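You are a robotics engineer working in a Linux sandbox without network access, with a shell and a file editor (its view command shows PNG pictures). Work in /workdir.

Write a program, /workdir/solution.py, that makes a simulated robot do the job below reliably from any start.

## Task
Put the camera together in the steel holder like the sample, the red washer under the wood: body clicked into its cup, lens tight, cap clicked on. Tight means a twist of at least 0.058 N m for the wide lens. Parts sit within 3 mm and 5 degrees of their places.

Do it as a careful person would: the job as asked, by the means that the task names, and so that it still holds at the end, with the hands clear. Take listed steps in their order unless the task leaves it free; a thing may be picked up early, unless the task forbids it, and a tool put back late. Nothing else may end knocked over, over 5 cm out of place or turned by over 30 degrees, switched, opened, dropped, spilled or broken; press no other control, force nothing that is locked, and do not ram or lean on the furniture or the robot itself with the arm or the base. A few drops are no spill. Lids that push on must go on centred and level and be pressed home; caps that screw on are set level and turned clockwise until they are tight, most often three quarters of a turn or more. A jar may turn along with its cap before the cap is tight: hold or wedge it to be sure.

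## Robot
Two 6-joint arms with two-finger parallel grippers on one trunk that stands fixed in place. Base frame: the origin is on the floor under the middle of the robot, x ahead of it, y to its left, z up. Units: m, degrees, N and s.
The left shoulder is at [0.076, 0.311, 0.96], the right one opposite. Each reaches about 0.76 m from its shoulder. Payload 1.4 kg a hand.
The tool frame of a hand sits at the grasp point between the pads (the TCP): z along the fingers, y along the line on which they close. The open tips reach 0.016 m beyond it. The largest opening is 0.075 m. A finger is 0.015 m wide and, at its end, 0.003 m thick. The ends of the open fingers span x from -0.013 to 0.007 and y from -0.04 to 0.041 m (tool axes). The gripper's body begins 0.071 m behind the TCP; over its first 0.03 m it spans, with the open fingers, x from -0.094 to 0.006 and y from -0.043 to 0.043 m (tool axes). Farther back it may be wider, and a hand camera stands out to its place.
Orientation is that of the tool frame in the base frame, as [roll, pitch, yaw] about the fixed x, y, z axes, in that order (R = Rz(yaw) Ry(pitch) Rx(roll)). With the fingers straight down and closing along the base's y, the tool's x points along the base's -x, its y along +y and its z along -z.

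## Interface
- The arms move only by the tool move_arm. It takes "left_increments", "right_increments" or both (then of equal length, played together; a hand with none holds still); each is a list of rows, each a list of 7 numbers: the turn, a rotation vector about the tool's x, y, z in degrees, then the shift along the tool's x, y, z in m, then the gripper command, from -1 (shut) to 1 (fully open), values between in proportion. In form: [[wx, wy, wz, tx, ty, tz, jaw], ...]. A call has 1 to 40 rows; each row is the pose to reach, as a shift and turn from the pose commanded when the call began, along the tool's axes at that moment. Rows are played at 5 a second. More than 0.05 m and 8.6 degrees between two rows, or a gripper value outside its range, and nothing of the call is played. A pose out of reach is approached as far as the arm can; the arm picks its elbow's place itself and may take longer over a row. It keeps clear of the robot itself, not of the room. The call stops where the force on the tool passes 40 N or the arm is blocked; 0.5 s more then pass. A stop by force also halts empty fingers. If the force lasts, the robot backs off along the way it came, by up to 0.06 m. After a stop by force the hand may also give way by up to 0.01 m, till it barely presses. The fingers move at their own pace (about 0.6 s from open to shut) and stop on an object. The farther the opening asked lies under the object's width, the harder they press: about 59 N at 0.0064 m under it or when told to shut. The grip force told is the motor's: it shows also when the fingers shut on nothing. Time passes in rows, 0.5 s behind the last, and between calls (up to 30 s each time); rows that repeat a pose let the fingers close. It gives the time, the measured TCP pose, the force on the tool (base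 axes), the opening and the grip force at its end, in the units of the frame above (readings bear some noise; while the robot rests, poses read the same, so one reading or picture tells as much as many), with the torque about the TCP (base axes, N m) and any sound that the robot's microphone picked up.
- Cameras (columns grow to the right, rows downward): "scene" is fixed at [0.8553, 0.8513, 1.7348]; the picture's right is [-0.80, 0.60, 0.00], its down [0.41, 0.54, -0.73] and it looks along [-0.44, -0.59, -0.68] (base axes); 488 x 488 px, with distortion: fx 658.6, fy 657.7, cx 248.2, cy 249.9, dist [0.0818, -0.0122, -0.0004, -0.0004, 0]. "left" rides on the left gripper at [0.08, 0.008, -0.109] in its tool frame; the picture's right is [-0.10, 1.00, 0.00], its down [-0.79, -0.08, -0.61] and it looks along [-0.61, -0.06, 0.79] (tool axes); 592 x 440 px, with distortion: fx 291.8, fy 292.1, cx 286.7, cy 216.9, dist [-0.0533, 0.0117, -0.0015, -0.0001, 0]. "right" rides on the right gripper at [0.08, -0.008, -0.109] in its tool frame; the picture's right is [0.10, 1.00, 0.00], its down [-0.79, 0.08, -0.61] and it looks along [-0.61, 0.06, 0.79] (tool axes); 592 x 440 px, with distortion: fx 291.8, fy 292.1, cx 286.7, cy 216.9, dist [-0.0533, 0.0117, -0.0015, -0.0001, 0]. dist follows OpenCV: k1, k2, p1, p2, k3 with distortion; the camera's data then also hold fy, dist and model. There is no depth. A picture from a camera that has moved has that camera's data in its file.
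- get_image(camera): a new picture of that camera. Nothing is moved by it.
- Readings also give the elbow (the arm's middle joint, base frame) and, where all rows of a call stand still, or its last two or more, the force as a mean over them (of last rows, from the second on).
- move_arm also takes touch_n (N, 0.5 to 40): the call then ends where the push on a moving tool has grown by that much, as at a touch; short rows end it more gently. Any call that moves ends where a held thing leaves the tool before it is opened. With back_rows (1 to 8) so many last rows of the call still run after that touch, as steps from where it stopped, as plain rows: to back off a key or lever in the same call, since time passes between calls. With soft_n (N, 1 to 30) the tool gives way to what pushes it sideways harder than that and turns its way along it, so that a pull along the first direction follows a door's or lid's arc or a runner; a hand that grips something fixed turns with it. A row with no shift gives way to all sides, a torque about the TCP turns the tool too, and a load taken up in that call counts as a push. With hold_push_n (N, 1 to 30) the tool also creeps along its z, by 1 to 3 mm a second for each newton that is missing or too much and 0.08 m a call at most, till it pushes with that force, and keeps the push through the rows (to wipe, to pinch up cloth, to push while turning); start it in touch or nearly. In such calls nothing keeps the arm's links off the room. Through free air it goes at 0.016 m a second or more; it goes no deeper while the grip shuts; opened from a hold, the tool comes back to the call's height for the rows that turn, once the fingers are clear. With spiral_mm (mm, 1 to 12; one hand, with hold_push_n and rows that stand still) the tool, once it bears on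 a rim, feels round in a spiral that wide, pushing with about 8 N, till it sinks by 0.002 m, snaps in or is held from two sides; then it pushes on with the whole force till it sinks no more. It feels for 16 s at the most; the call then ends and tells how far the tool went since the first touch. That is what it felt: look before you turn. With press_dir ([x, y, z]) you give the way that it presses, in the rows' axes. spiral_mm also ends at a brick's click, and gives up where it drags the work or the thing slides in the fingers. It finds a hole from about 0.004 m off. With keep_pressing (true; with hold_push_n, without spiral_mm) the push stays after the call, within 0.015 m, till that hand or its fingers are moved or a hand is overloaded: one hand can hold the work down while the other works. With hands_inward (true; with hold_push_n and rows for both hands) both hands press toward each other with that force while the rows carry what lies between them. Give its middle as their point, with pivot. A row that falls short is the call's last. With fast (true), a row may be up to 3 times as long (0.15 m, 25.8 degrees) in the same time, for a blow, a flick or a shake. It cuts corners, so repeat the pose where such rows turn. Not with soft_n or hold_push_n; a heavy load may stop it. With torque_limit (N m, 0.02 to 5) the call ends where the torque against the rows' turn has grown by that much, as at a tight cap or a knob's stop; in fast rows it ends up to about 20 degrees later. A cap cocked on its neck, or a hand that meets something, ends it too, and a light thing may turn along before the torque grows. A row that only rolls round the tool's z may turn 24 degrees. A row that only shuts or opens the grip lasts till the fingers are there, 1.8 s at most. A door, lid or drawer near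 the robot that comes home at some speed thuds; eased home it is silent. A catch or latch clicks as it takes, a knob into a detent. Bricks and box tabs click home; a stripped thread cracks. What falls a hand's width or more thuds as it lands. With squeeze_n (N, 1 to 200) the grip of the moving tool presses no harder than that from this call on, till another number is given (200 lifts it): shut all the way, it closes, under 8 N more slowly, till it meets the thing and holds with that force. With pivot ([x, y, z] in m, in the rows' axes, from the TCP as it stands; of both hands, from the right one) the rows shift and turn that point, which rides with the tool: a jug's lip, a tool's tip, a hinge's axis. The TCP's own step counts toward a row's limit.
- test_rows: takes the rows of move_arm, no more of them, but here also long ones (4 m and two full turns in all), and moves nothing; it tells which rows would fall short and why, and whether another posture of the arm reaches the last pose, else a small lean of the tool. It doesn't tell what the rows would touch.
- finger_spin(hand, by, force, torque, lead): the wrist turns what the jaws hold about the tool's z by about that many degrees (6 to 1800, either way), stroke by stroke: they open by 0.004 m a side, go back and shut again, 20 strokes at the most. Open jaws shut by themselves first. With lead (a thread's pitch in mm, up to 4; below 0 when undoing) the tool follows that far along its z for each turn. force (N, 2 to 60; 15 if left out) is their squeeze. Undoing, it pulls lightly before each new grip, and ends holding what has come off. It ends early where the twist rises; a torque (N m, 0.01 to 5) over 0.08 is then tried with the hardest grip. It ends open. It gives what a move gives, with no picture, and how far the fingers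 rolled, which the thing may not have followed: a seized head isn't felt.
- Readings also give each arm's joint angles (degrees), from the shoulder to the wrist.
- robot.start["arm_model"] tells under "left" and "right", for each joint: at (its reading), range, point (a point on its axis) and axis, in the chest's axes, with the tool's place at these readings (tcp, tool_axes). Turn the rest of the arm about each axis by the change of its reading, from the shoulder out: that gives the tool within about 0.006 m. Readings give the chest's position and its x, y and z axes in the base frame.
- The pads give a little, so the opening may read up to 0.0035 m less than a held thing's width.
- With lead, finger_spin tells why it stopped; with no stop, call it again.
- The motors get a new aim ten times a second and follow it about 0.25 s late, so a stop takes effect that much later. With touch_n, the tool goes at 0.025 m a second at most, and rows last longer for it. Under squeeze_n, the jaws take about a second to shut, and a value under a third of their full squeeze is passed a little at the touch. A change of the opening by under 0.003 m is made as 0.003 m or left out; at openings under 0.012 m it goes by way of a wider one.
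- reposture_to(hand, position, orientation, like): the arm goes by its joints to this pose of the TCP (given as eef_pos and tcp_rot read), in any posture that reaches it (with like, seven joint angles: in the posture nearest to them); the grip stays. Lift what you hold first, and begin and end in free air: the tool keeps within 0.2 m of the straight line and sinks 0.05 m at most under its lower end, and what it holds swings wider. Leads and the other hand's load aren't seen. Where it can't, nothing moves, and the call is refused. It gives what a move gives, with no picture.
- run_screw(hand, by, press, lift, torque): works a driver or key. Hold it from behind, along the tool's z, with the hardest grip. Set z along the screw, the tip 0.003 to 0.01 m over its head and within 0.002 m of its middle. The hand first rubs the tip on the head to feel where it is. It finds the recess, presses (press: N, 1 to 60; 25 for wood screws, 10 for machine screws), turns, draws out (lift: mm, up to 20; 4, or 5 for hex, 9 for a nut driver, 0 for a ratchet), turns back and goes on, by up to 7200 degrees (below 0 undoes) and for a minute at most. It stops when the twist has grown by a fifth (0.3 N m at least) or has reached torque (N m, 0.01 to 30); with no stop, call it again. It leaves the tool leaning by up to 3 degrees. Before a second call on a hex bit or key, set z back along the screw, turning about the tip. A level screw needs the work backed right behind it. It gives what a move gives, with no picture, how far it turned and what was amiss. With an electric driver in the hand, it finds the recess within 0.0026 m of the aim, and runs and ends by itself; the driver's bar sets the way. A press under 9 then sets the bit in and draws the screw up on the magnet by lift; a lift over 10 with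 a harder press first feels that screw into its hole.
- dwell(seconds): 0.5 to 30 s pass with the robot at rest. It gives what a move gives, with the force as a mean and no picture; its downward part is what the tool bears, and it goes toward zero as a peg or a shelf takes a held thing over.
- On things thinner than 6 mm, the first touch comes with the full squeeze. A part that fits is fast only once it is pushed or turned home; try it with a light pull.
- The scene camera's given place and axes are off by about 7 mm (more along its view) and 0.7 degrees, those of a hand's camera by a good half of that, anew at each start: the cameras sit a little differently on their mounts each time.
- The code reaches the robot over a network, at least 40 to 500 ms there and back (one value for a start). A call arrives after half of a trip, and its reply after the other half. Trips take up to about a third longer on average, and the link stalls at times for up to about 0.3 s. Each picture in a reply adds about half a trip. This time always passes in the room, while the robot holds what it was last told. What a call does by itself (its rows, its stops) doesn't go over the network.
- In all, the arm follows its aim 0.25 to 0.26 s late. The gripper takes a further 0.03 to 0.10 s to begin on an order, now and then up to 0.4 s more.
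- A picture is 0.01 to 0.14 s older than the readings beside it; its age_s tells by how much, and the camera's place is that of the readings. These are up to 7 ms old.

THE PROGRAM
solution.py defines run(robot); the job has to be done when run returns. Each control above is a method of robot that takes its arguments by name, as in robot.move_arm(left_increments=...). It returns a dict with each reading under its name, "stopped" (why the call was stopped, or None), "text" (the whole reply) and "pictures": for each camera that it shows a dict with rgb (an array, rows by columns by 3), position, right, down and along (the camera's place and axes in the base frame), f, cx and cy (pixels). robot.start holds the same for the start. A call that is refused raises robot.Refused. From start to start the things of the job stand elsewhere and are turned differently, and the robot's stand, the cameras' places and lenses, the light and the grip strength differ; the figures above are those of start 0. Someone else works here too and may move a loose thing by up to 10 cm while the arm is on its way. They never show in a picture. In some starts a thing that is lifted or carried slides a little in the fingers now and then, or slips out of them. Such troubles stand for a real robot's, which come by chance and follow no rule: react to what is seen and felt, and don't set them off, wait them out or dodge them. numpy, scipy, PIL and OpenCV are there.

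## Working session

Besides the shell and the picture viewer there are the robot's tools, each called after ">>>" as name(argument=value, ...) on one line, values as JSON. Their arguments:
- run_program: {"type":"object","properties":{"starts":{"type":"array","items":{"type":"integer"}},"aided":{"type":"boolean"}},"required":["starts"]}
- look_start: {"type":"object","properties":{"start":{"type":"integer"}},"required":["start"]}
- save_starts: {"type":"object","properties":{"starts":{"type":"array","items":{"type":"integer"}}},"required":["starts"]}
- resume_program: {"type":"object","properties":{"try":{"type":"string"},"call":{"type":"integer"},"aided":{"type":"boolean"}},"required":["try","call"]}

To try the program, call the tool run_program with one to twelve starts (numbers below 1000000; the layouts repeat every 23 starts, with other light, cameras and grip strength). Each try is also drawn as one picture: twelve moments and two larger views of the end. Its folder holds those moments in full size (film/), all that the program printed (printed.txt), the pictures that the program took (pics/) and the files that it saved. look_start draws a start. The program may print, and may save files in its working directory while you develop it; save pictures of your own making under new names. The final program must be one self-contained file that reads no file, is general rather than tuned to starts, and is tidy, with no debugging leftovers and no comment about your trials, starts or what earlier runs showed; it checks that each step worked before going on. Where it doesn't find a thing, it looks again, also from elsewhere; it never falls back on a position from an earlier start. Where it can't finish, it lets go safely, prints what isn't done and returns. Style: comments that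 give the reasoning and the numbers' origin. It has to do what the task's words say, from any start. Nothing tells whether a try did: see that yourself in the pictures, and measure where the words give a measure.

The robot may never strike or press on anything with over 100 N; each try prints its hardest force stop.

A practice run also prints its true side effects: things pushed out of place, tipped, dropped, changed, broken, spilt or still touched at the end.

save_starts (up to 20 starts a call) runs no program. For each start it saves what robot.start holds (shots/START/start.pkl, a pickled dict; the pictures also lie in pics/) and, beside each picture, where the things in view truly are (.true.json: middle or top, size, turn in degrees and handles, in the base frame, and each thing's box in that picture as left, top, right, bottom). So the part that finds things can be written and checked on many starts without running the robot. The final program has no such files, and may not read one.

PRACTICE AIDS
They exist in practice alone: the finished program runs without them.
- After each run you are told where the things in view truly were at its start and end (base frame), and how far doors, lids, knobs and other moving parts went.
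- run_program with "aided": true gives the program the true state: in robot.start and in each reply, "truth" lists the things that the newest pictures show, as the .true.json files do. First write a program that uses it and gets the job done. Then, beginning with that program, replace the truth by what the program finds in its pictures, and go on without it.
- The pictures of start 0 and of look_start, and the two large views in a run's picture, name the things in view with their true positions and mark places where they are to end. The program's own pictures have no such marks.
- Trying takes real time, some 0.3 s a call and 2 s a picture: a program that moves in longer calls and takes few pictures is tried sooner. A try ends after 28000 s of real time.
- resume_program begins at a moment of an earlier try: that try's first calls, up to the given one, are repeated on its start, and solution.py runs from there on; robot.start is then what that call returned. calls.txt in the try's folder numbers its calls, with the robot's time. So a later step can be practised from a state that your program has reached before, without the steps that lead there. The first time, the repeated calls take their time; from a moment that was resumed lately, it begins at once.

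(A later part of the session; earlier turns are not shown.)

View /workdir/runs/004_start0/film.png

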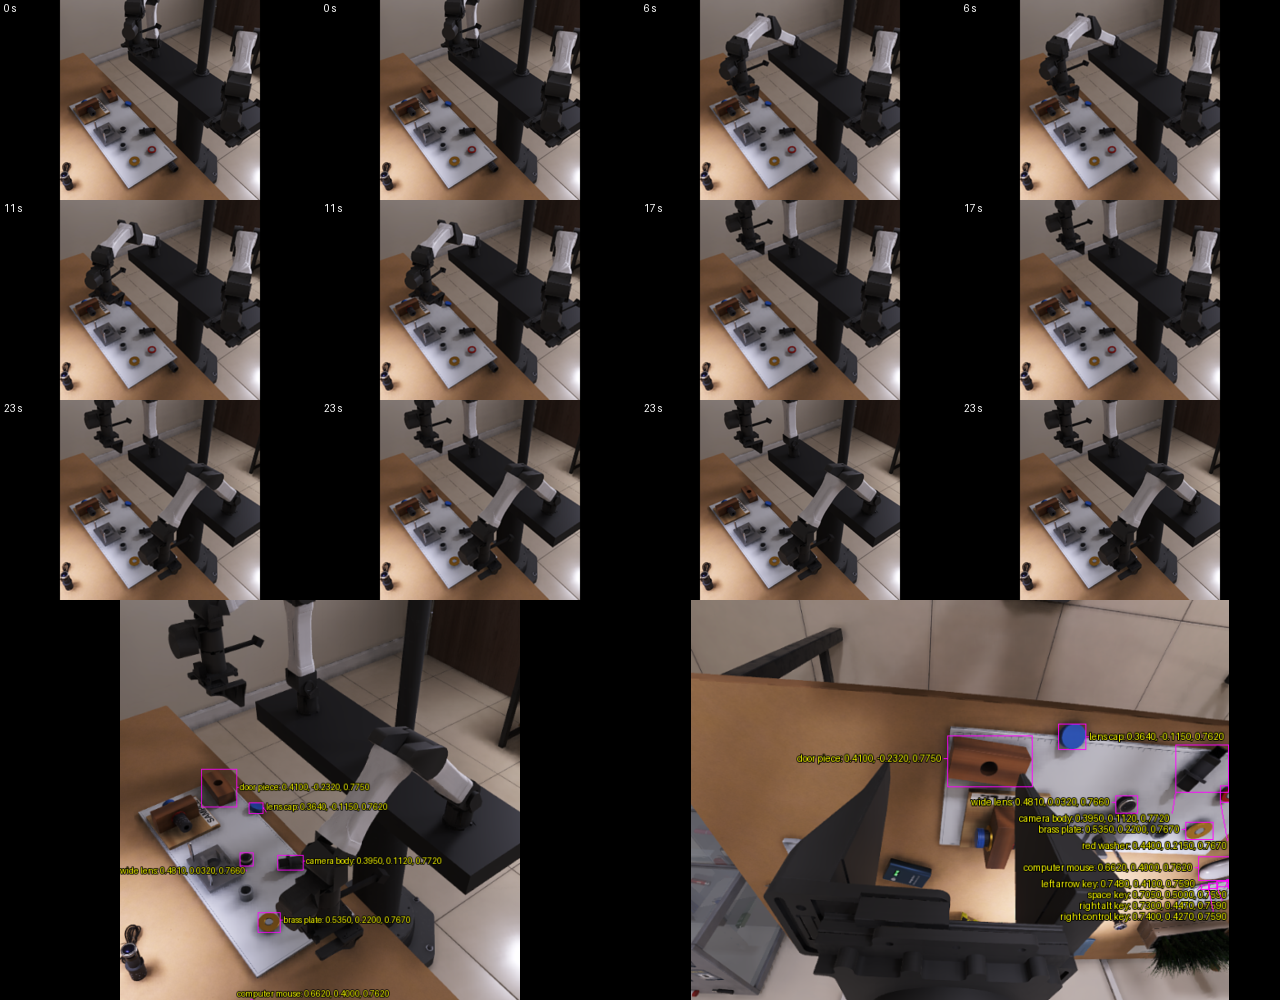

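```bash
cd /workdir && cat > tools/kin.py <<'EOF'
import numpy as np, pickle
from scipy.spatial.transform import Rotation as Rot
def rv(v): return Rot.from_rotvec(np.radians(v)).as_matrix()
def Rz(a): return rv([0,0,a])
def Ry(a): return rv([0,a,0])
def Rx(a): return rv([a,0,0])
DOWN=np.diag([-1.,1,-1])
def axrot(a,t):
    K=np.array([[0,-a[2],a[1]],[a[2],0,-a[0]],[-a[1],a[0],0]])
    return np.eye(3)+np.sin(t)*K+(1-np.cos(t))*K@K
class Kin:
    def __init__(s,start,h):
        m=start['arm_model'][h]; u=[0,1,3,4,5,6]; s.u=u
        c=np.array(start['chest position'])
        s.q0=np.array(m['at'])[u]; s.rng=np.array(m['range'])[u]
        s.P=np.array(m['point'])[u]+c; s.A=np.array(m['axis'])[u]; s.A/=np.linalg.norm(s.A,axis=1)[:,None]
        s.p0=np.array(m['tcp'])+c; s.R0=Rot.from_matrix(np.array(m['tool_axes']).T).as_matrix()
    def fk(s,q):
        R=np.eye(3); t=np.zeros(3); P=[];A=[]
        for i in range(6):
            P.append(R@s.P[i]+t); A.append(R@s.A[i])
            Q=axrot(s.A[i],np.radians(q[i]-s.q0[i]))
            t=t+R@(s.P[i]-Q@s.P[i]); R=R@Q
        p=R@s.p0+t; P=np.array(P);A=np.array(A)
        J=np.vstack([np.cross(A,p-P).T,A.T])
        return p,R@s.R0,J,P
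    def ik(s,p,R,q=None):
        q=np.array(s.q0 if q is None else q,float)
        for it in range(60):
            pp,RR,J,_=s.fk(q)
            e=np.r_[p-pp,0.2*Rot.from_matrix(R@RR.T).as_rotvec()]
            if np.linalg.norm(e)<1e-5: break
            J=J.copy(); J[3:]*=0.2
            d=np.linalg.solve(J.T@J+1e-5*np.eye(6),J.T@e)
            d*=min(1,0.3/np.abs(d).max())
            q+=np.degrees(d)
        ok=np.linalg.norm(e)<1e-3
        marg=np.minimum(q-s.rng[:,0],s.rng[:,1]-q).min() if ok else -99
        return q,marg
EOF
cat > tools/reach.py <<'EOF'
import sys; sys.path.insert(0,'tools')
from kin import *
st=pickle.load(open('shots/0/start.pkl','rb'))
K={h:Kin(st,h) for h in ['left','right']}
k=K['right']
p,R,J,P=k.fk([0,0,90,90,90,0]); print(p,R,P)
for H in [(0.505,0.06),(0.555,0.01),(0.605,-0.04),(0.605,0.06),(0.655,-0.09),(0.655,0.06),(0.655,0.11)]:
  for h in K:
    k=K[h]; b=k.P[0]
    rad=np.degrees(np.arctan2(H[1]-b[1],H[0]-b[0]))
    print(H,h,'radial',round(rad), 'dist',np.hypot(H[1]-b[1],H[0]-b[0]).round(3))
    for yaw in [rad-90,rad-45,0,rad,rad+45,rad+90]:
        s=''
        for z in [0.78,0.81,0.84,0.87,0.90,0.93]:
            q,m=k.ik(np.array([*H,z]),Rz(yaw)@DOWN,[0,50,80,50,90,0]); s+=f' {m:5.0f}'
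        print('   yaw %4.0f'%yaw,s)
EOF
python3 tools/reach.py
```

```text
[ 0.28104296 -0.29979415  1.04356178] [[-9.99999994e-01 -3.01350750e-05 -1.00965847e-04]
 [-3.01429657e-05  9.99999996e-01  7.81516860e-05]
 [ 1.00963492e-04  7.81547289e-05 -9.99999992e-01]] [[ 0.06       -0.2998      0.919     ]
 [ 0.07997518 -0.29975545  0.9599    ]
 [ 0.08003513 -0.29975746  1.22392632]
 [ 0.32503584 -0.29975791  1.2839348 ]
 [ 0.36452446 -0.29976139  1.20989651]
 [ 0.32504301 -0.29979545  1.17463274]]
(0.505, 0.06) left radial -28 dist 0.506
   yaw -118     23    18    12     4   -99   -99
   yaw  -73    -99   -99   -99   -99   -99   -99
   yaw    0    -99   -99   -99   -99   -99   -99
   yaw  -28    -99   -99   -99   -99   -99   -99
   yaw   17    -99   -99   -99   -99   -99   -99
   yaw   62     23    18    12     4   -99   -99
(0.505, 0.06) right radial 39 dist 0.572
   yaw  -51    -99   -99   -99   -99   -99   -99
   yaw   -6    -99   -99   -99   -99   -99   -99
   yaw    0    -99   -99   -99   -99   -99   -99
   yaw   39    -99   -99   -99   -99   -99   -99
   yaw   84    -99   -99   -99   -99   -99   -99
   yaw  129    -99   -99   -99   -99   -99   -99
(0.555, 0.01) left radial -30 dist 0.574
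   yaw -120    -99   -99   -99   -99   -99   -99
   yaw  -75    -99   -99   -99   -99   -99   -99
   yaw    0    -99   -99   -99   -99   -99   -99
   yaw  -30    -99   -99   -99   -99   -99   -99
   yaw   15    -99   -99   -99   -99   -99   -99
   yaw   60    -99   -99   -99   -99   -99   -99
(0.555, 0.01) right radial 32 dist 0.584
   yaw  -58    -99   -99   -99   -99   -99   -99
   yaw  -13    -99   -99   -99   -99   -99   -99
   yaw    0    -99   -99   -99   -99   -99   -99
   yaw   32    -99   -99   -99   -99   -99   -99
   yaw   77    -99   -99   -99   -99   -99   -99
   yaw  122    -99   -99   -99   -99   -99   -99
(0.605, -0.04) left radial -32 dist 0.642
   yaw -122    -99   -99   -99   -99   -99   -99
   yaw  -77    -99   -99   -99   -99   -99   -99
   yaw    0    -99   -99   -99   -99   -99   -99
   yaw  -32    -99   -99   -99   -99   -99   -99
   yaw   13    -99   -99   -99   -99   -99   -99
   yaw   58    -99   -99   -99   -99   -99   -99
(0.605, -0.04) right radial 25 dist 0.604
   yaw  -65    -99   -99   -99   -99   -99   -99
   yaw  -20    -99   -99   -99   -99   -99   -99
   yaw    0    -99   -99   -99   -99   -99   -99
   yaw   25    -99   -99   -99   -99   -99   -99
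   yaw   70    -99   -99   -99   -99   -99   -99
   yaw  115    -99   -99   -99   -99   -99   -99
(0.605, 0.06) left radial -24 dist 0.596
   yaw -114    -99   -99   -99   -99   -99   -99
   yaw  -69    -99   -99   -99   -99   -99   -99
   yaw    0    -99   -99   -99   -99   -99   -99
   yaw  -24    -99   -99   -99   -99   -99   -99
   yaw   21    -99   -99   -99   -99   -99   -99
   yaw   66    -99   -99   -99   -99   -99   -99
(0.605, 0.06) right radial 33 dist 0.653
   yaw  -57    -99   -99   -99   -99   -99   -99
   yaw  -12    -99   -99   -99   -99   -99   -99
   yaw    0    -99   -99   -99   -99   -99   -99
   yaw   33    -99   -99   -99   -99   -99   -99
   yaw   78    -99   -99   -99   -99   -99   -99
   yaw  123    -99   -99   -99   -99   -99   -99
(0.655, -0.09) left radial -33 dist 0.712
   yaw -123    -99   -99   -99   -99   -99   -99
   yaw  -78    -99   -99   -99   -99   -99   -99
   yaw    0    -99   -99   -99   -99   -99   -99
   yaw  -33    -99   -99   -99   -99   -99   -99
   yaw   12    -99   -99   -99   -99   -99   -99
   yaw   57    -99   -99   -99   -99   -99   -99
(0.655, -0.09) right radial 19 dist 0.631
   yaw  -71    -99   -99   -99   -99   -99   -99
   yaw  -26    -99   -99   -99   -99   -99   -99
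   yaw    0    -99   -99   -99   -99   -99   -99
   yaw   19    -99   -99   -99   -99   -99   -99
   yaw   64    -99   -99   -99   -99   -99   -99
   yaw  109    -99   -99   -99   -99   -99   -99
(0.655, 0.06) left radial -22 dist 0.642
   yaw -112    -99   -99   -99   -99   -99   -99
   yaw  -67    -99   -99   -99   -99   -99   -99
   yaw    0    -99   -99   -99   -99   -99   -99
   yaw  -22    -99   -99   -99   -99   -99   -99
   yaw   23    -99   -99   -99   -99   -99   -99
   yaw   68    -99   -99   -99   -99   -99   -99
(0.655, 0.06) right radial 31 dist 0.695
   yaw  -59    -99   -99   -99   -99   -99   -99
   yaw  -14    -99   -99   -99   -99   -99   -99
   yaw    0    -99   -99   -99   -99   -99   -99
   yaw   31    -99   -99   -99   -99   -99   -99
   yaw   76    -99   -99   -99   -99   -99   -99
   yaw  121    -99   -99   -99   -99   -99   -99
(0.655, 0.11) left radial -18 dist 0.625
   yaw -108    -99   -99   -99   -99   -99   -99
   yaw  -63    -99   -99   -99   -99   -99   -99
   yaw    0    -99   -99   -99   -99   -99   -99
   yaw  -18    -99   -99   -99   -99   -99   -99
   yaw   27    -99   -99   -99   -99   -99   -99
   yaw   72    -99   -99   -99   -99   -99   -99
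(0.655, 0.11) right radial 35 dist 0.722
   yaw  -55    -99   -99   -99   -99   -99   -99
   yaw  -10    -99   -99   -99   -99   -99   -99
   yaw    0    -99   -99   -99   -99   -99   -99
   yaw   35    -99   -99   -99   -99   -99   -99
   yaw   80    -99   -99   -99   -99   -99   -99
   yaw  125    -99   -99   -99   -99   -99   -99
```

```bash
cd /workdir
cat > tools/xlib.py <<'EOF'
import numpy as np, pickle, cv2, time
from scipy.spatial.transform import Rotation as Rot
def Rm(rpy): return Rot.from_euler('xyz', rpy, degrees=True).as_matrix()
EOF
sed -n '3,$p' tools/kin.py >> tools/xlib.py
cat >> tools/xlib.py <<'EOF'
class X:
    def __init__(s, robot):
        s.r=robot; s.last=robot.start; s.jaw={'left':1.,'right':1.}; s.log=[]; s.n=0
        s.K={h:Kin(robot.start,h) for h in s.jaw}
        s.cmd={h:s.pose(h) for h in s.jaw}
    def pose(s,h): return np.array(s.last[h+'_eef_pos']), Rm(s.last[h+'_tcp_rot'])
    def q(s,h): return np.array(s.last[h+'_joint angles'])[[0,1,3,4,5,6]]
    def call(s,name,**k):
        out=getattr(s.r,name)(**k); 
        if 'left_eef_pos' in out or 'right_eef_pos' in out: s.last={**s.last,**out}
        s.log.append((name,k,out,dict(s.cmd)))
        for l in out['text'].split('\n'):
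            if 'reach' in l or 'stop' in l or 'sound' in l: print('   !',l)
        return out
    def pic(s,h): return s.call('get_image',camera=h)
    def play(s,h,poses,jaw=None,**k):
        if jaw is not None: s.jaw[h]=jaw
        for a in range(0,len(poses),40):
            p0,R0=s.cmd[h]
            rows=[[*Rot.from_matrix(R0.T@R).as_rotvec(degrees=True),*(R0.T@(p-p0)),s.jaw[h]] for p,R in poses[a:a+40]]
            s.cmd[h]=poses[a:a+40][-1]
            o=s.call('move_arm',**{h+'_increments':[[float(a) for a in r] for r in rows]},**k)
        return o
    def line(s,h,p,R=None,step=0.03,astep=6,hold=0,**k):
        p0,R0=s.cmd[h]; p=np.asarray(p,float); R=R0 if R is None else R
        w=Rot.from_matrix(R@R0.T).as_rotvec(degrees=True)
        n=int(max(1,np.ceil(np.linalg.norm(p-p0)/step),np.ceil(np.linalg.norm(w)/astep)))
        P=[(p0+(p-p0)*i/n,rv(w*i/n)@R0) for i in range(1,n+1)]
        return s.play(h,P+[P[-1]]*hold,**k)
    def joint(s,h,p,R,hold=1,**k):
        K=s.K[h]; q0,_=K.ik(*s.cmd[h],s.q(h)); q1,m=K.ik(p,R,[q0[0],50,80,20,90,0])
        if m<1: print('UNREACH',h,p,m); return None
        for n in range(1,200):
            P=[K.fk(q0+(q1-q0)*i/n)[:2] for i in range(n+1)]
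            if all(np.linalg.norm(a[0]-b[0])<0.04 and np.degrees(Rot.from_matrix(a[1].T@b[1]).magnitude())<7.5 for a,b in zip(P,P[1:])): break
        return s.play(h,P[1:]+[P[-1]]*hold,**k)
    def radial(s,h,p):
        b=s.K[h].P[0]; return np.degrees(np.arctan2(p[1]-b[1],p[0]-b[0]))
    def look(s,h,target,dyaw,tilt,dist,up=14,via=0.04):
        R=Rz(s.radial(h,target)+dyaw)@Ry(-tilt)@DOWN
        sy=1 if h=='left' else -1
        c=np.array([0.08,0.008*sy,-0.109]); a=np.array([-0.61,-0.06*sy,0.79])
        a=rv([0,up,0])@a
        p=np.asarray(target)-R@(c+a*dist)
        if s.K[h].ik(p,R,[0,50,80,20,90,0])[1]<1: print('UNREACH',target,dyaw,tilt,dist); return
        p0,R0=s.cmd[h]
        if p0[2]<0.87: s.joint(h,p0+[0,0,via],R0,hold=0)
        if p[2]<0.87: s.joint(h,p+[0,0,via],R,hold=0)
        s.joint(h,p,R,hold=2)
        print('pic',len([1 for l in s.log if l[0]=='get_image'])+1,target,dyaw,tilt,dist,p.round(3),s.pose(h)[0])
        return s.pic(h)
    def save(s,name='log.pkl'):
        pickle.dump((s.r.start,s.log),open(name,'wb'))
EOF
cat tools/xlib.py > solution.py; cat >> solution.py <<'EOF'
def run(robot):
    x=X(robot)
    T={t['name']:np.array(t['centre']) for t in robot.start['truth']}
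    B=T['red washer']+[.055,-.205,0]; H=np.array([B[0]+.06,B[1],0.795])
    x.joint('right',np.array([0.25,-0.42,0.98]),Rz(-30)@DOWN)
    L='left'
    x.look(L,H,0,10,0.2,20)
    x.look(L,H,0,10,0.17,25)
    x.look(L,H,0,30,0.16,25)
    x.look(L,H,40,20,0.16,25)
    x.look(L,H,-40,20,0.16,25)
    x.look(L,H,80,0,0.17,25)
    x.look(L,H,-70,0,0.17,25)
    x.look(L,H,0,45,0.16,25)
    b=T['camera body']
    x.look(L,b,0,0,0.19,10)
    x.look(L,b,0,0,0.14,25)
    x.look(L,b,60,0,0.14,25)
    x.look(L,b,-60,0,0.14,25)
    x.look(L,b,0,25,0.14,25)
    for n in ['grooved cup','wide lens','lens cap','red washer','brass plate']:
        x.look(L,T[n],0,0,0.14,28)
        x.look(L,T[n],0,28,0.12,25)
    x.joint(L,np.array([0.25,0.42,0.98]),Rz(30)@DOWN)
    L='right'
    x.look(L,T['camera sample'],0,10,0.2,20)
    x.look(L,T['camera sample'],-20,10,0.16,28)
    x.look(L,T['camera sample'],-20,30,0.15,25)
    x.look(L,T['camera sample'],50,10,0.16,28)
    x.look(L,T['door piece'],0,0,0.16,25)
    x.save()
EOF
```

```text
(no output)
```

>>> run_program(starts=[13], aided=true)

```text
start 13: the program ran to its end; ended at 86 s after 74 calls; force stops 0; side effects: none; picture: runs/005_start13/film.png
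truly, at the start (base frame, m): grooved cup middle [0.437, -0.079, 0.776], turned 178.0 degrees; red washer middle [0.39, 0.215, 0.767], turned -90.0 degrees; door piece middle [0.347, -0.164, 0.775], turned 74.0 degrees; brass plate middle [0.485, 0.22, 0.767], turned -90.0 degrees; camera body middle [0.351, 0.031, 0.772], turned 97.0 degrees; wide lens middle [0.485, 0.302, 0.766], turned 81.0 degrees; lens cap middle [0.431, -0.017, 0.764], turned -95.0 degrees; camera sample middle [0.493, -0.18, 0.788], turned -90.0 degrees; white kit board middle [0.445, 0.01, 0.766], turned -90.0 degrees; camera holder middle [0.505, 0.01, 0.795], turned -90.0 degrees; left mouse button middle [0.587, 0.419, 0.763], turned to -0.0 degrees (shut 0.0, open 2.0); right mouse button middle [0.607, 0.432, 0.763], turned to -0.0 degrees (shut 0.0, open 2.0); computer mouse middle [0.612, 0.4, 0.762], turned 120.0 degrees; power bank middle [0.671, -0.356, 0.761], turned -20.0 degrees; left alt key middle [0.629, 0.554, 0.759], slid to -0.0 (shut 0.0, open 0.002); space key middle [0.655, 0.5, 0.759], slid to -0.0 (shut 0.0, open 0.002)
truly, at the end (base frame, m): grooved cup middle [0.452, 0.023, 0.776], turned -179.0 degrees; red washer middle [0.387, 0.315, 0.767], turned -86.0 degrees; door piece middle [0.367, -0.067, 0.775], turned 78.0 degrees; brass plate middle [0.482, 0.326, 0.767], turned -87.0 degrees; camera body middle [0.36, 0.128, 0.772], turned 100.0 degrees; wide lens middle [0.477, 0.407, 0.766], turned 85.0 degrees; lens cap middle [0.442, 0.085, 0.764], turned -92.0 degrees; camera sample middle [0.514, -0.075, 0.788], turned -87.0 degrees; white kit board middle [0.455, 0.114, 0.766], turned -86.0 degrees; power bank middle [0.671, -0.356, 0.761], turned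 -20.0 degrees; camera holder middle [0.55, 0.183, 0.795], turned -51.0 degrees; left mouse button middle [0.587, 0.419, 0.763], turned to -0.0 degrees (shut 0.0, open 2.0); right mouse button middle [0.607, 0.432, 0.763], turned to -0.0 degrees (shut 0.0, open 2.0); usb cable middle [0.737, 0.083, 0.755]; computer mouse middle [0.612, 0.4, 0.762], turned 120.0 degrees; usb charger middle [0.78, 0.023, 0.782], turned -163.0 degrees
truly, parts that move: left mouse button turns from 0 (shut) to 2 (open) degrees: -0 at the start, -0 to -0 on the way, -0 at the end; right mouse button turns from 0 (shut) to 2 (open) degrees: -0 at the start, -0 to -0 on the way, -0 at the end; left alt key slides from 0 (shut) to 2 (open) mm: -0 at the start, -0 to -0 on the way, -0 at the end; space key slides from 0 (shut) to 2 (open) mm: -0 at the start, -0 to -0 on the way, -0 at the end; letter c key slides from 0 (shut) to 2 (open) mm: -0 at the start, -0 to -0 on the way, -0 at the end; right arrow key slides from 0 (shut) to 2 (open) mm: -0 at the start, -0 to -0 on the way, -0 at the end; camera antenna turns from 0 (shut) to 90 (open) degrees: 1.3 at the start, 1.3 to 1.3 on the way, 1.3 at the end; focus ring turns from 0 (shut) to 120 (open) degrees: 60 at the start, 60 to 60 on the way, 60 at the end
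UNREACH [0.505 0.01  0.795] 0 10 0.2
UNREACH [0.505 0.01  0.795] 0 10 0.17
pic 1 [0.505 0.01  0.795] 0 30 0.16 [0.519 0.003 0.858] [0.5217 0.0033 0.8677]
UNREACH left [0.53086149 0.01473965 0.89436053] -99
pic 2 [0.505 0.01  0.795] 40 20 0.16 [0.531 0.015 0.854] [0.5305 0.0129 0.8596]
UNREACH [0.505 0.01  0.795] -40 20 0.16
UNREACH [0.505 0.01  0.795] 80 0 0.17
UNREACH [0.505 0.01  0.795] -70 0 0.17
UNREACH left [0.53073394 0.01482562 0.89431821] -99
pic 3 [0.505 0.01  0.795] 0 45 0.16 [0.505 0.012 0.86 ] [0.5094 0.0124 0.871 ]
pic 4 [0.351 0.031 0.772] 0 0 0.19 [0.347 0.039 0.831] [0.3494 0.0382 0.8369]
pic 5 [0.351 0.031 0.772] 0 0 0.14 [ 0.387 -0.002  0.799] [ 0.3906 -0.0042  0.8075]
pic 6 [0.351 0.031 0.772] 60 0 0.14 [0.398 0.046 0.799] [0.4025 0.0414 0.8073]
pic 7 [0.351 0.031 0.772] -60 0 0.14 [ 0.34  -0.017  0.799] [ 0.3425 -0.0184  0.8061]
pic 8 [0.351 0.031 0.772] 0 25 0.14 [0.376 0.009 0.818] [0.3774 0.006  0.8248]
UNREACH [ 0.437 -0.079  0.776] 0 0 0.14
pic 9 [ 0.437 -0.079  0.776] 0 28 0.12 [ 0.467 -0.111  0.808] [ 0.4709 -0.1112  0.8192]
UNREACH left [0.54151732 0.30266609 0.83474688] -99
pic 10 [0.485 0.302 0.766] 0 0 0.14 [0.542 0.303 0.795] [0.552  0.2647 0.8161]
UNREACH left [0.54151716 0.30266609 0.83474685] -99
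pic 11 [0.485 0.302 0.766] 0 28 0.12 [0.529 0.301 0.798] [0.5411 0.2746 0.8206]
UNREACH [ 0.431 -0.017  0.764] 0 0 0.14
pic 12 [ 0.431 -0.017  0.764] 0 28 0.12 [ 0.464 -0.046  0.796] [ 0.4671 -0.0472  0.8044]
pic 13 [0.39  0.215 0.767] 0 0 0.14 [0.445 0.201 0.796] [0.4489 0.1983 0.8056]
pic 14 [0.39  0.215 0.767] 0 28 0.12 [0.432 0.203 0.799] [0.4346 0.2031 0.8049]
UNREACH [0.485 0.22  0.767] 0 0 0.14
pic 15 [0.485 0.22  0.767] 0 28 0.12 [0.528 0.211 0.799] [0.5331 0.2053 0.8236]
pic 16 [ 0.493 -0.18   0.788] 0 10 0.2 [ 0.499 -0.183  0.871] [ 0.4955 -0.1831  0.8745]
pic 17 [ 0.493 -0.18   0.788] -20 10 0.16 [ 0.537 -0.185  0.845] [ 0.5364 -0.1821  0.8409]
pic 18 [ 0.493 -0.18   0.788] -20 30 0.15 [ 0.515 -0.183  0.844] [ 0.5165 -0.1834  0.8504]
pic 19 [ 0.493 -0.18   0.788] 50 10 0.16 [ 0.513 -0.141  0.845] [ 0.5154 -0.1415  0.8511]
pic 20 [ 0.347 -0.164  0.775] 0 0 0.16 [ 0.388 -0.146  0.822] [ 0.3909 -0.1445  0.8272]
```

View /workdir/runs/005_start13/film.png

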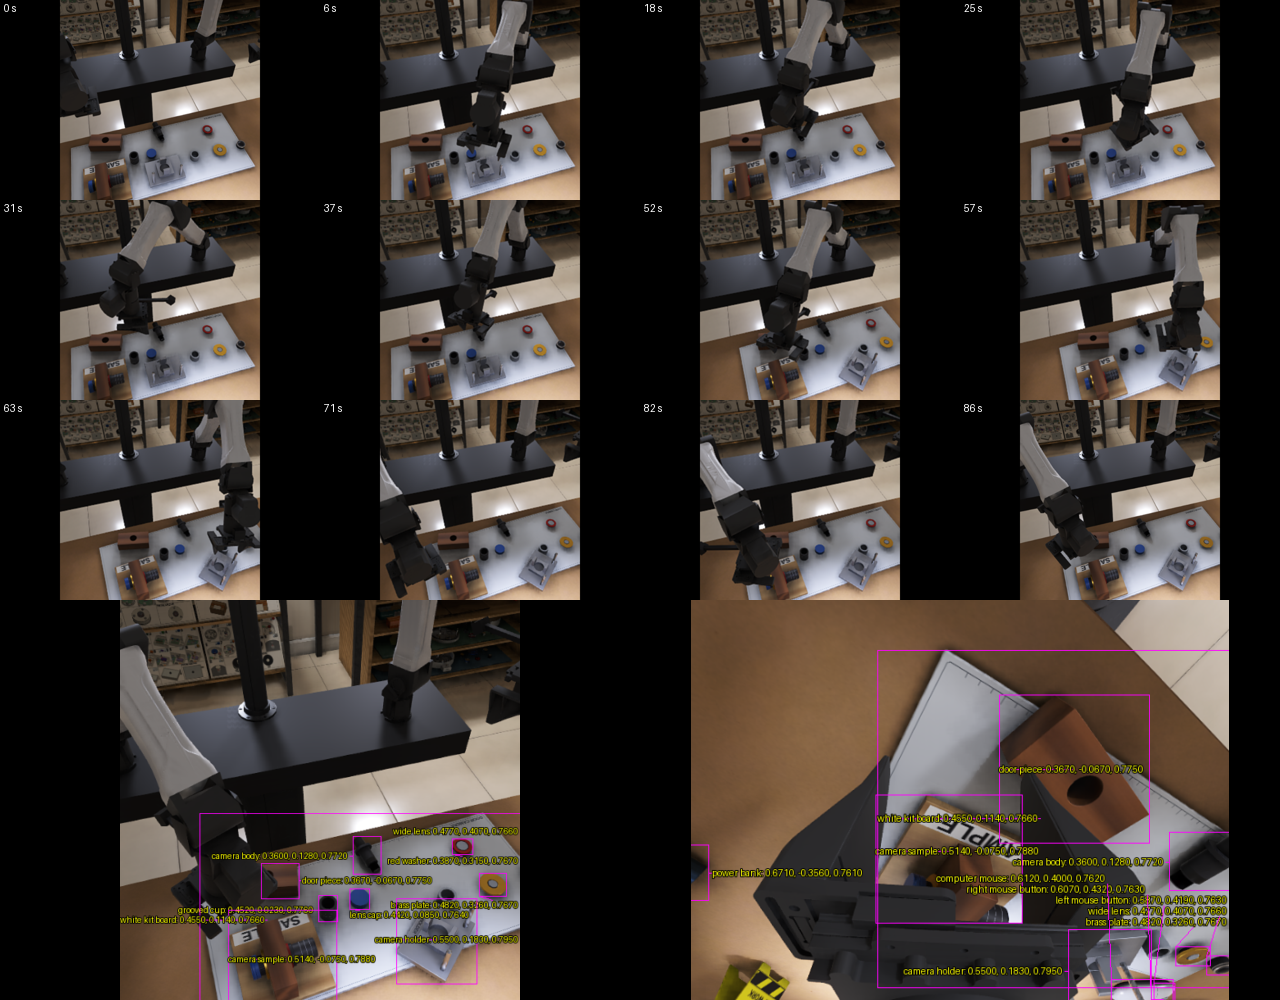

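```bash
cd /workdir && ls runs/005_start13/pics | grep png | tr '\n' ' '; python3 -c "
import pickle,numpy as np
st,log=pickle.load(open('runs/005_start13/log.pkl','rb'))
k=0
for i,(n,a,o,c) in enumerate(log):
    if n=='get_image':
        k+=1
        print(i+1,'pic',k,[(t['name'][-6:],t['centre'],t['yaw']) for t in o['truth'] if t['name'] in('camera holder','white kit board')])
    else:
        h='left' if 'left_increments' in a else 'right'
        print(i+1,o['time_s'],h,o[h+'_eef_pos'],(np.array(o[h+'_eef_pos'])-c[h][0]).round(4),o[h+'_wrist_force'],o['stopped'])
print(log[3][2].keys())
"
```

```text
000_left.png 000_right.png 000_scene.png 005_left.png 008_left.png 012_left.png 017_left.png 021_left.png 026_left.png 031_left.png 036_left.png 040_left.png 044_left.png 047_left.png 052_left.png 057_left.png 061_left.png 066_left.png 070_right.png 073_right.png 078_right.png 082_right.png 087_right.png 1 2.2 right [0.25, -0.42, 0.979] [ 0.    -0.    -0.001] [1.9, -0.1, 1.7] None
2 6.2 left [0.5182, 0.0072, 0.9038] [-0.0007  0.0043  0.0058] [-6.3, 4.7, -0.9] None
3 7.5 left [0.5217, 0.0033, 0.8677] [0.0028 0.0004 0.0097] [0.4, -0.1, 1.3] None
4 pic 1 [('holder', [0.505, 0.01, 0.795], -90.0), (' board', [0.445, 0.01, 0.766], -90.0)]
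5 8.6 left [0.5185, 0.0054, 0.8896] [-0.0004  0.0025 -0.0084] [-2.3, 1.2, -3.1] None
6 10.8 left [0.5305, 0.0129, 0.8596] [-0.0002 -0.0019  0.0053] [-2.2, 0.7, 1.1] None
7 pic 2 [('holder', [0.505, 0.01, 0.795], -90.0), (' board', [0.445, 0.01, 0.766], -90.0)]
8 12.9 left [0.507, 0.0137, 0.8918] [ 0.0022  0.0016 -0.0081] [8.0, -4.4, -0.4] None
9 14.2 left [0.5094, 0.0124, 0.871] [0.0046 0.0003 0.0111] [0.3, -0.1, 1.2] None
10 pic 3 [('holder', [0.505, 0.01, 0.795], -90.0), (' board', [0.445, 0.01, 0.766], -90.0)]
11 15.0 left [0.5015, 0.0175, 0.8822] [-0.0033  0.0054 -0.0177] [-1.3, 0.2, -3.9] None
12 17.0 left [0.3481, 0.0404, 0.8722] [0.0007 0.0014 0.0013] [-4.4, 4.3, -1.5] None
13 18.4 left [0.3494, 0.0382, 0.8369] [ 0.002  -0.0008  0.006 ] [0.7, -0.5, 1.1] None
14 pic 4 [(' board', [0.445, 0.01, 0.766], -90.0), ('holder', [0.505, 0.01, 0.795], -90.0)]
15 19.4 left [0.3449, 0.043, 0.8611] [-0.0025  0.004  -0.0098] [0.3, -1.0, -2.0] None
16 20.4 left [0.388, -0.0007, 0.8423] [0.0005 0.0015 0.003 ] [-7.9, 8.8, -1.5] None
17 21.8 left [0.3906, -0.0042, 0.8075] [ 0.0031 -0.002   0.0082] [-0.6, -0.1, 1.4] None
18 pic 5 [(' board', [0.445, 0.01, 0.766], -90.0), ('holder', [0.505, 0.01, 0.795], -90.0)]
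19 22.9 left [0.3849, 0.0022, 0.8267] [-0.0026  0.0044 -0.0126] [1.8, -1.7, -1.6] None
20 25.4 left [0.3957, 0.046, 0.8327] [-0.0023  0.     -0.0066] [7.6, -4.9, -0.3] None
21 26.5 left [0.4025, 0.0414, 0.8073] [ 0.0045 -0.0046  0.008 ] [0.7, -0.2, 1.8] None
22 pic 6 [(' board', [0.445, 0.01, 0.766], -90.0), ('holder', [0.505, 0.01, 0.795], -90.0)]
23 27.4 left [0.3923, 0.0488, 0.8246] [-0.0057  0.0028 -0.0147] [-0.6, 0.2, -3.7] None
24 31.4 left [0.341, -0.0151, 0.8353] [ 0.0005  0.0021 -0.004 ] [-1.2, 1.4, -1.6] None
25 32.8 left [0.3425, -0.0184, 0.8061] [ 0.002  -0.0012  0.0068] [2.2, -2.2, 1.1] None
26 pic 7 [(' board', [0.445, 0.01, 0.766], -90.0), ('holder', [0.505, 0.01, 0.795], -90.0)]
27 33.6 left [0.3369, -0.0106, 0.8294] [-0.0036  0.0066 -0.0099] [-0.3, 1.0, -2.5] None
28 36.0 left [0.3735, 0.0081, 0.8533] [-0.0021 -0.0007 -0.0043] [4.4, -4.4, -1.7] None
29 37.2 left [0.3774, 0.006, 0.8248] [ 0.0018 -0.0028  0.0072] [-0.2, -0.5, 1.3] None
30 pic 8 [(' board', [0.445, 0.01, 0.766], -90.0), ('holder', [0.505, 0.01, 0.795], -90.0)]
31 38.2 left [0.3724, 0.0112, 0.8496] [-0.0032  0.0024 -0.008 ] [-0.4, 0.6, -2.5] None
32 39.8 left [0.4708, -0.1082, 0.8544] [0.0035 0.0024 0.0062] [-10.4, 9.5, -0.8] None
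33 41.0 left [0.4709, -0.1112, 0.8192] [ 0.0036 -0.0006  0.011 ] [-0.3, 0.3, 1.4] None
34 pic 9 [('holder', [0.505, 0.01, 0.795], -90.0), (' board', [0.445, 0.01, 0.766], -90.0)]
35 41.9 left [0.4659, -0.1075, 0.8392] [-0.0014  0.0031 -0.009 ] [2.7, -1.7, -0.6] None
36 45.2 left [0.552, 0.2647, 0.8161] [ 0.0105 -0.038   0.0214] [-0.5, -4.6, 4.6] None
37 pic 10 [('holder', [0.549, 0.175, 0.795], -59.0), (' board', [0.457, 0.112, 0.766], -87.0)]
38 46.7 left [0.5343, 0.2743, 0.8287] [ 0.0055 -0.0271 -0.0095] [6.0, -5.1, -4.6] None
39 47.9 left [0.5411, 0.2746, 0.8206] [ 0.0123 -0.0268  0.0224] [-0.4, -4.9, 4.7] None
40 pic 11 [('holder', [0.553, 0.184, 0.795], -51.0), (' board', [0.455, 0.114, 0.766], -86.0)]
41 49.0 left [0.5235, 0.2936, 0.8242] [-0.0053 -0.0078 -0.014 ] [0.3, -0.1, -2.9] None
42 51.5 left [0.4656, -0.0435, 0.8386] [0.0019 0.0025 0.0024] [-6.7, 5.8, -0.7] None
43 52.9 left [0.4671, -0.0472, 0.8044] [ 0.0034 -0.0012  0.0082] [0.5, -0.1, 0.9] None
44 pic 12 [(' board', [0.455, 0.114, 0.766], -86.0), ('holder', [0.55, 0.183, 0.795], -51.0)]
45 53.8 left [0.4575, -0.0398, 0.8169] [-0.0062  0.0062 -0.0193] [-0.6, 1.0, -2.8] None
46 55.7 left [0.4455, 0.1994, 0.8307] [ 0.0007 -0.0019 -0.005 ] [7.4, -2.6, -1.2] None
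47 56.9 left [0.4489, 0.1983, 0.8056] [ 0.0041 -0.003   0.0099] [0.3, -0.2, 1.8] None
48 pic 13 [(' board', [0.455, 0.114, 0.766], -86.0), ('holder', [0.55, 0.183, 0.795], -51.0)]
49 58.0 left [0.4392, 0.2021, 0.828] [-0.0056  0.0008 -0.0077] [0.5, -0.1, -3.4] None
50 59.3 left [0.4322, 0.2036, 0.8379] [ 0.      0.0003 -0.0013] [5.7, -1.9, -0.9] None
51 60.7 left [0.4346, 0.2031, 0.8049] [ 0.0024 -0.0002  0.0057] [0.2, -0.6, 1.8] None
52 pic 14 [(' board', [0.455, 0.114, 0.766], -86.0), ('holder', [0.55, 0.183, 0.795], -51.0)]
53 61.8 left [0.4297, 0.2048, 0.8333] [-0.0025  0.0015 -0.0059] [-0.2, 0.1, -2.7] None
54 63.0 left [0.5275, 0.2097, 0.8433] [-0.0003 -0.0014  0.0041] [-6.5, 1.3, -0.6] None
55 64.1 left [0.5331, 0.2053, 0.8236] [ 0.0053 -0.0058  0.0244] [-1.8, -0.3, 7.9] None
56 pic 15 [('holder', [0.55, 0.183, 0.795], -51.0), (' board', [0.455, 0.114, 0.766], -86.0)]
57 67.4 left [0.2524, 0.4199, 0.98] [ 0.0024 -0.0001  0.    ] [2.6, 1.2, 0.0] None
58 70.8 right [0.4955, -0.1831, 0.8745] [-0.0034 -0.0006  0.0032] [-4.2, -1.7, -0.2] None
59 pic 16 [(' board', [0.455, 0.114, 0.766], -86.0), ('holder', [0.55, 0.183, 0.795], -51.0)]
60 72.1 right [0.5349, -0.1827, 0.8874] [-0.0018  0.0023  0.0025] [-12.6, -3.1, -3.2] None
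61 73.3 right [0.5364, -0.1821, 0.8409] [-0.0003  0.0029 -0.004 ] [4.7, 1.2, 0.3] None
62 pic 17 [(' board', [0.455, 0.114, 0.766], -86.0), ('holder', [0.55, 0.183, 0.795], -51.0)]
63 74.2 right [0.5363, -0.1825, 0.8874] [-0.0004  0.0025  0.0025] [-12.1, -3.2, -2.5] None
64 75.3 right [0.5163, -0.1839, 0.8791] [ 0.0012 -0.0011 -0.0046] [7.8, 1.7, 0.8] None
65 76.5 right [0.5165, -0.1834, 0.8504] [ 0.0013 -0.0007  0.0067] [1.0, 0.0, 2.1] None
66 pic 18 [(' board', [0.455, 0.114, 0.766], -86.0), ('holder', [0.55, 0.183, 0.795], -51.0)]
67 77.4 right [0.5089, -0.1857, 0.869] [-0.0062 -0.0029 -0.0147] [-0.4, -0.1, -2.7] None
68 80.2 right [0.5147, -0.1434, 0.8889] [ 0.002  -0.0027  0.004 ] [0.1, -0.1, 0.3] None
69 81.4 right [0.5154, -0.1415, 0.8511] [ 0.0027 -0.0008  0.0062] [1.5, -0.4, 1.1] None
70 pic 19 [(' board', [0.455, 0.114, 0.766], -86.0), ('holder', [0.55, 0.183, 0.795], -51.0)]
71 82.3 right [0.5126, -0.1428, 0.884] [-0.0001 -0.0021 -0.0009] [-4.0, -2.2, -1.5] None
72 84.0 right [0.3873, -0.1476, 0.8582] [-0.001  -0.0014 -0.0036] [3.7, 1.0, -0.3] None
73 85.4 right [0.3909, -0.1445, 0.8272] [0.0026 0.0017 0.0054] [0.0, -0.6, 1.5] None
74 pic 20 [(' board', [0.455, 0.114, 0.766], -86.0), ('holder', [0.55, 0.183, 0.795], -51.0)]
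dict_keys(['stopped', 'text', 'taken', 'truth', 'pictures'])
```

```bash
cd /workdir
cat > tools/mont.py <<'EOF'
import sys,cv2,numpy as np
a=sys.argv[1:]; rot='-r' in a; a=[x for x in a if x!='-r']
g=1.0
for x in a:
    if x.startswith('-g'): g=float(x[2:])
a=[x for x in a if not x.startswith('-g')]
out,cols,sc=a[0],int(a[1]),float(a[2]); ims=[]
for f in a[3:]:
    n,*c=f.split(':'); im=cv2.imread(n)
    if c: x0,y0,x1,y1=map(int,c[0].split(',')); im=im[y0:y1,x0:x1]
    if rot: im=im[::-1,::-1]
    im=(255*(im/255.)**g).astype(np.uint8)
    im=cv2.resize(im,None,fx=sc,fy=sc,interpolation=cv2.INTER_CUBIC)
    cv2.putText(im,n.split('/')[-1][:-4],(3,14),0,0.5,(0,255,0),1); ims.append(im)
h=max(i.shape[0] for i in ims); w=max(i.shape[1] for i in ims)
ims=[np.pad(i,((0,h-i.shape[0]),(0,w-i.shape[1]),(0,0))) for i in ims]
while len(ims)%cols: ims.append(np.zeros_like(ims[0]))
cv2.imwrite(out,np.vstack([np.hstack(ims[r:r+cols]) for r in range(0,len(ims),cols)]))
EOF
P=runs/005_start13/pics; python3 tools/mont.py view/a.png 3 1.1 -r $P/005_left.png $P/008_left.png $P/012_left.png $P/017_left.png $P/021_left.png $P/026_left.png $P/031_left.png $P/036_left.png $P/040_left.png $P/047_left.png $P/052_left.png $P/057_left.png
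```

```text
(no output)
```

View /workdir/view/a.png

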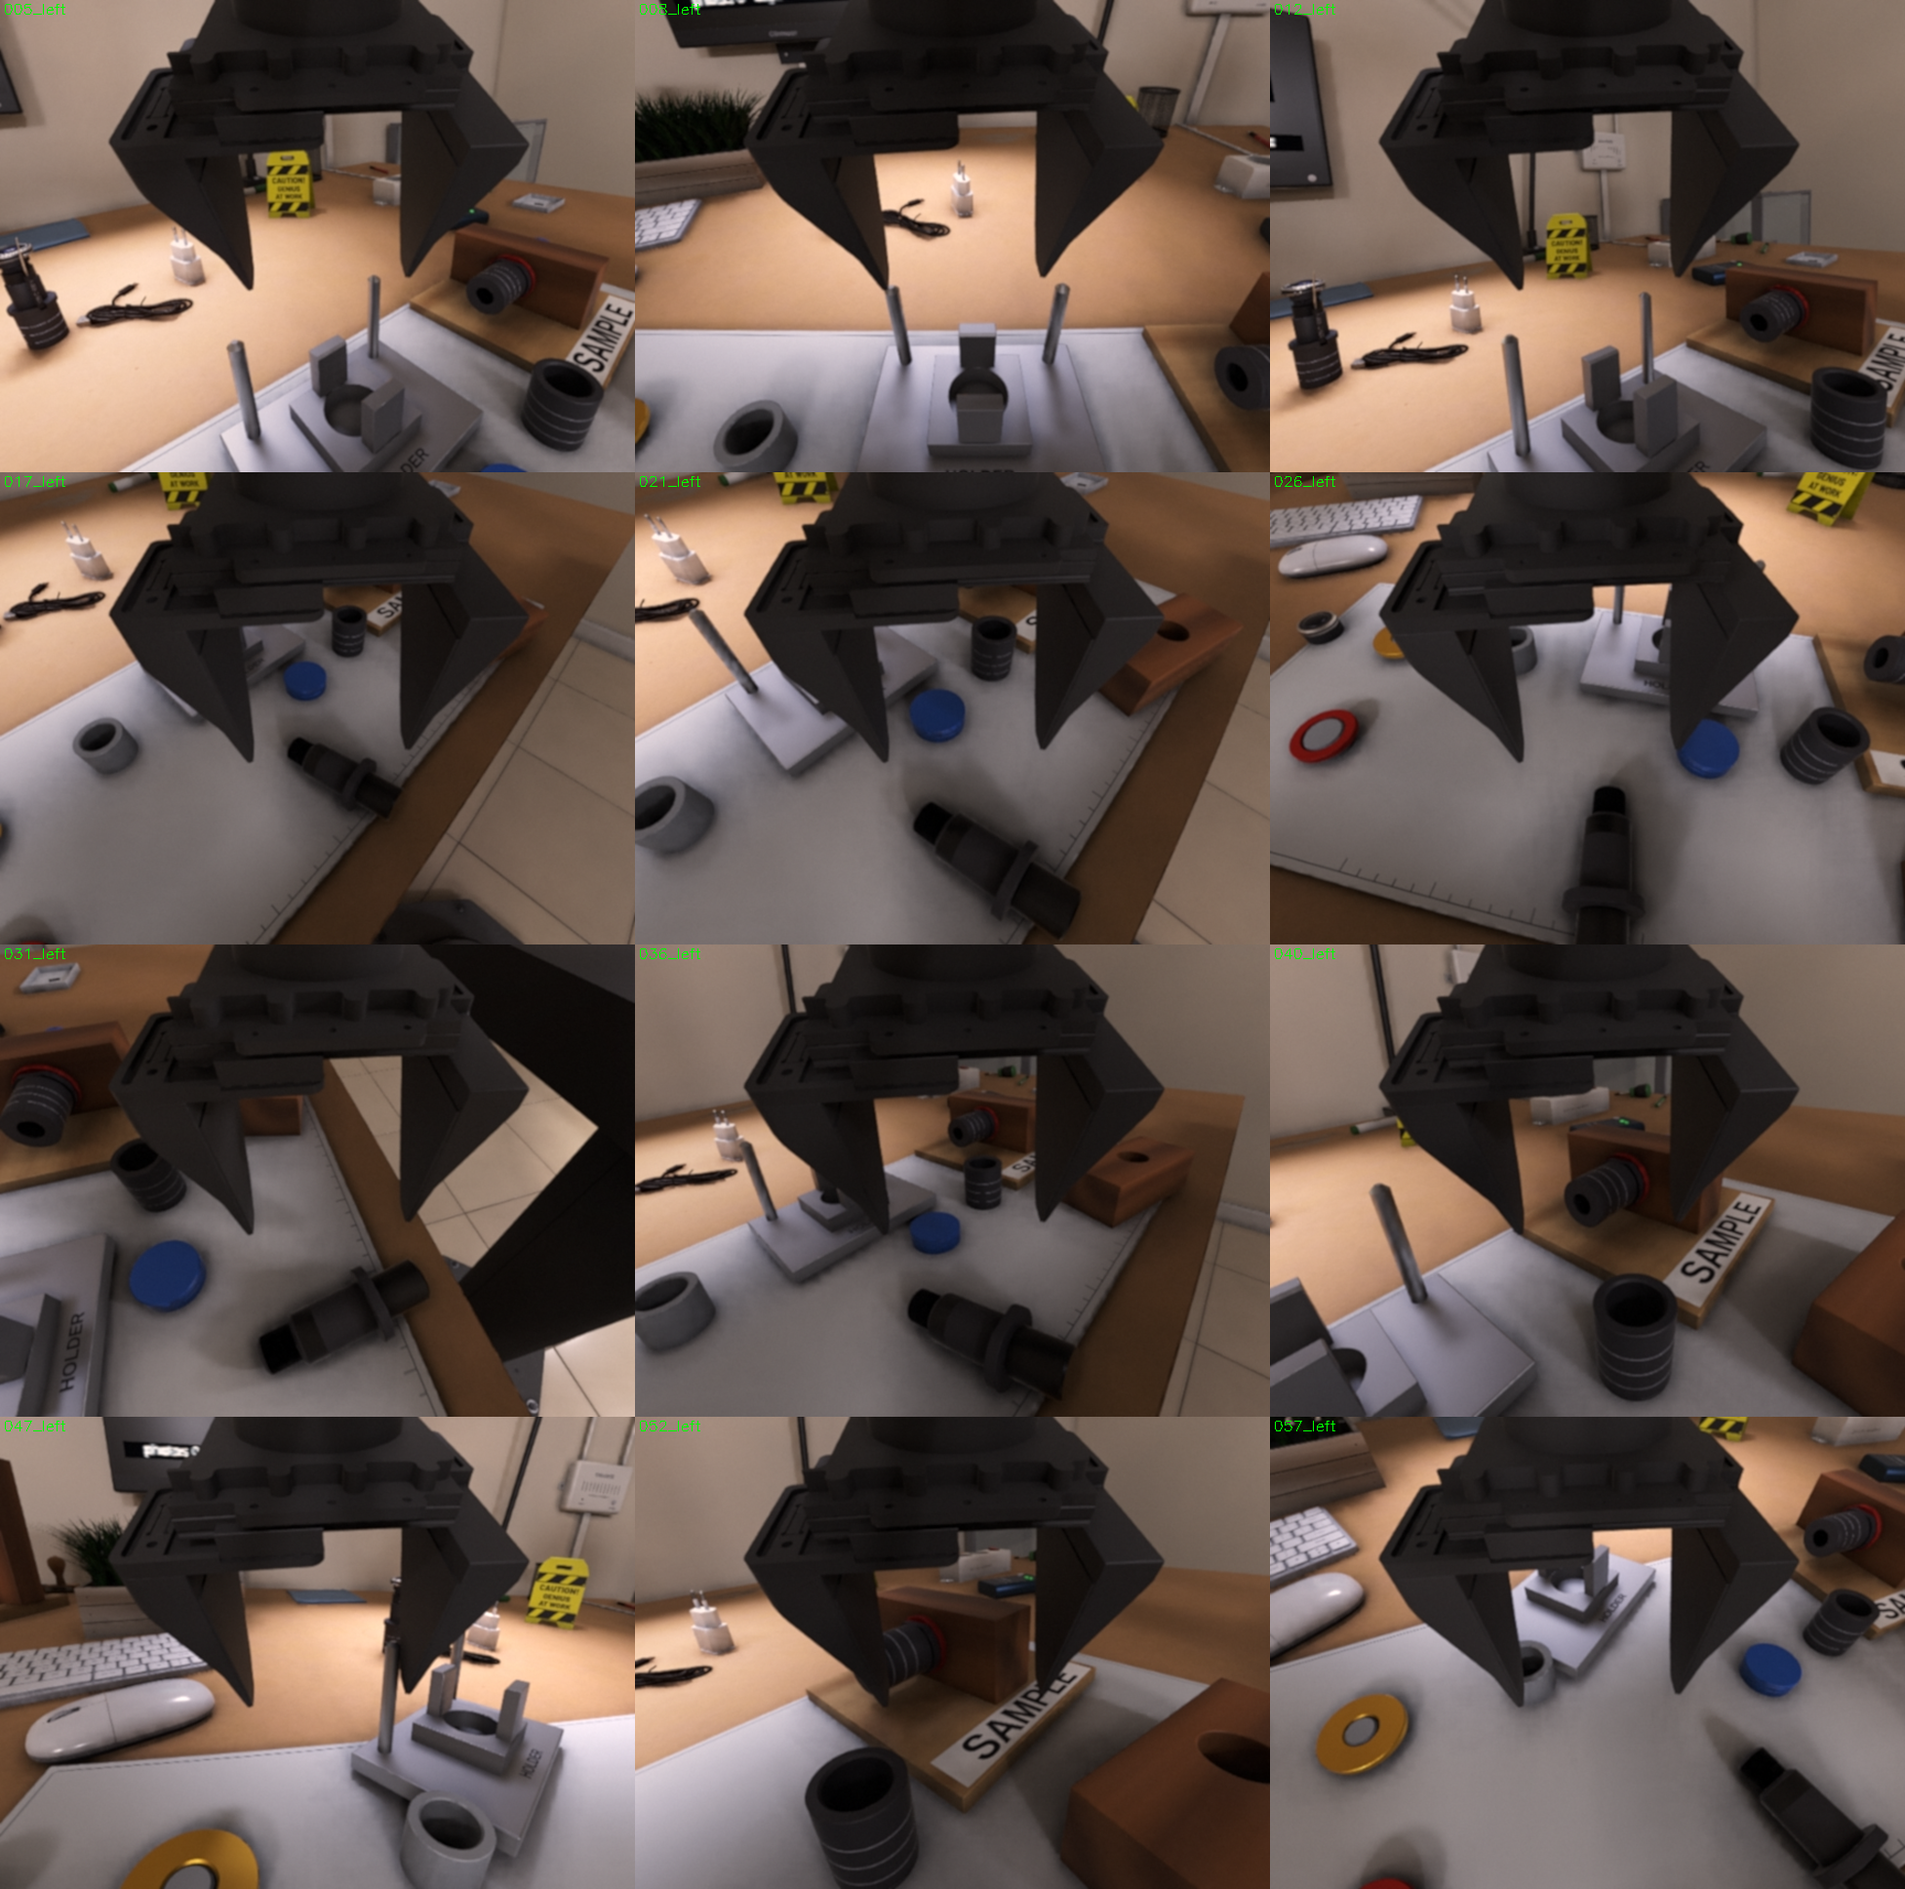

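```bash
cd /workdir && P=runs/005_start13/pics; python3 tools/mont.py view/a.png 3 2.6 -r -g0.55 $P/021_left.png:160,0,400,170 $P/026_left.png:160,0,400,170 $P/031_left.png:170,10,410,180 $P/036_left.png:140,0,380,170 $P/008_left.png:160,0,400,190 $P/047_left.png:50,20,290,250  $P/070_right.png:160,20,440,250 $P/073_right.png:160,0,440,230 $P/082_right.png:160,0,440,230
```

```text
(no output)
```

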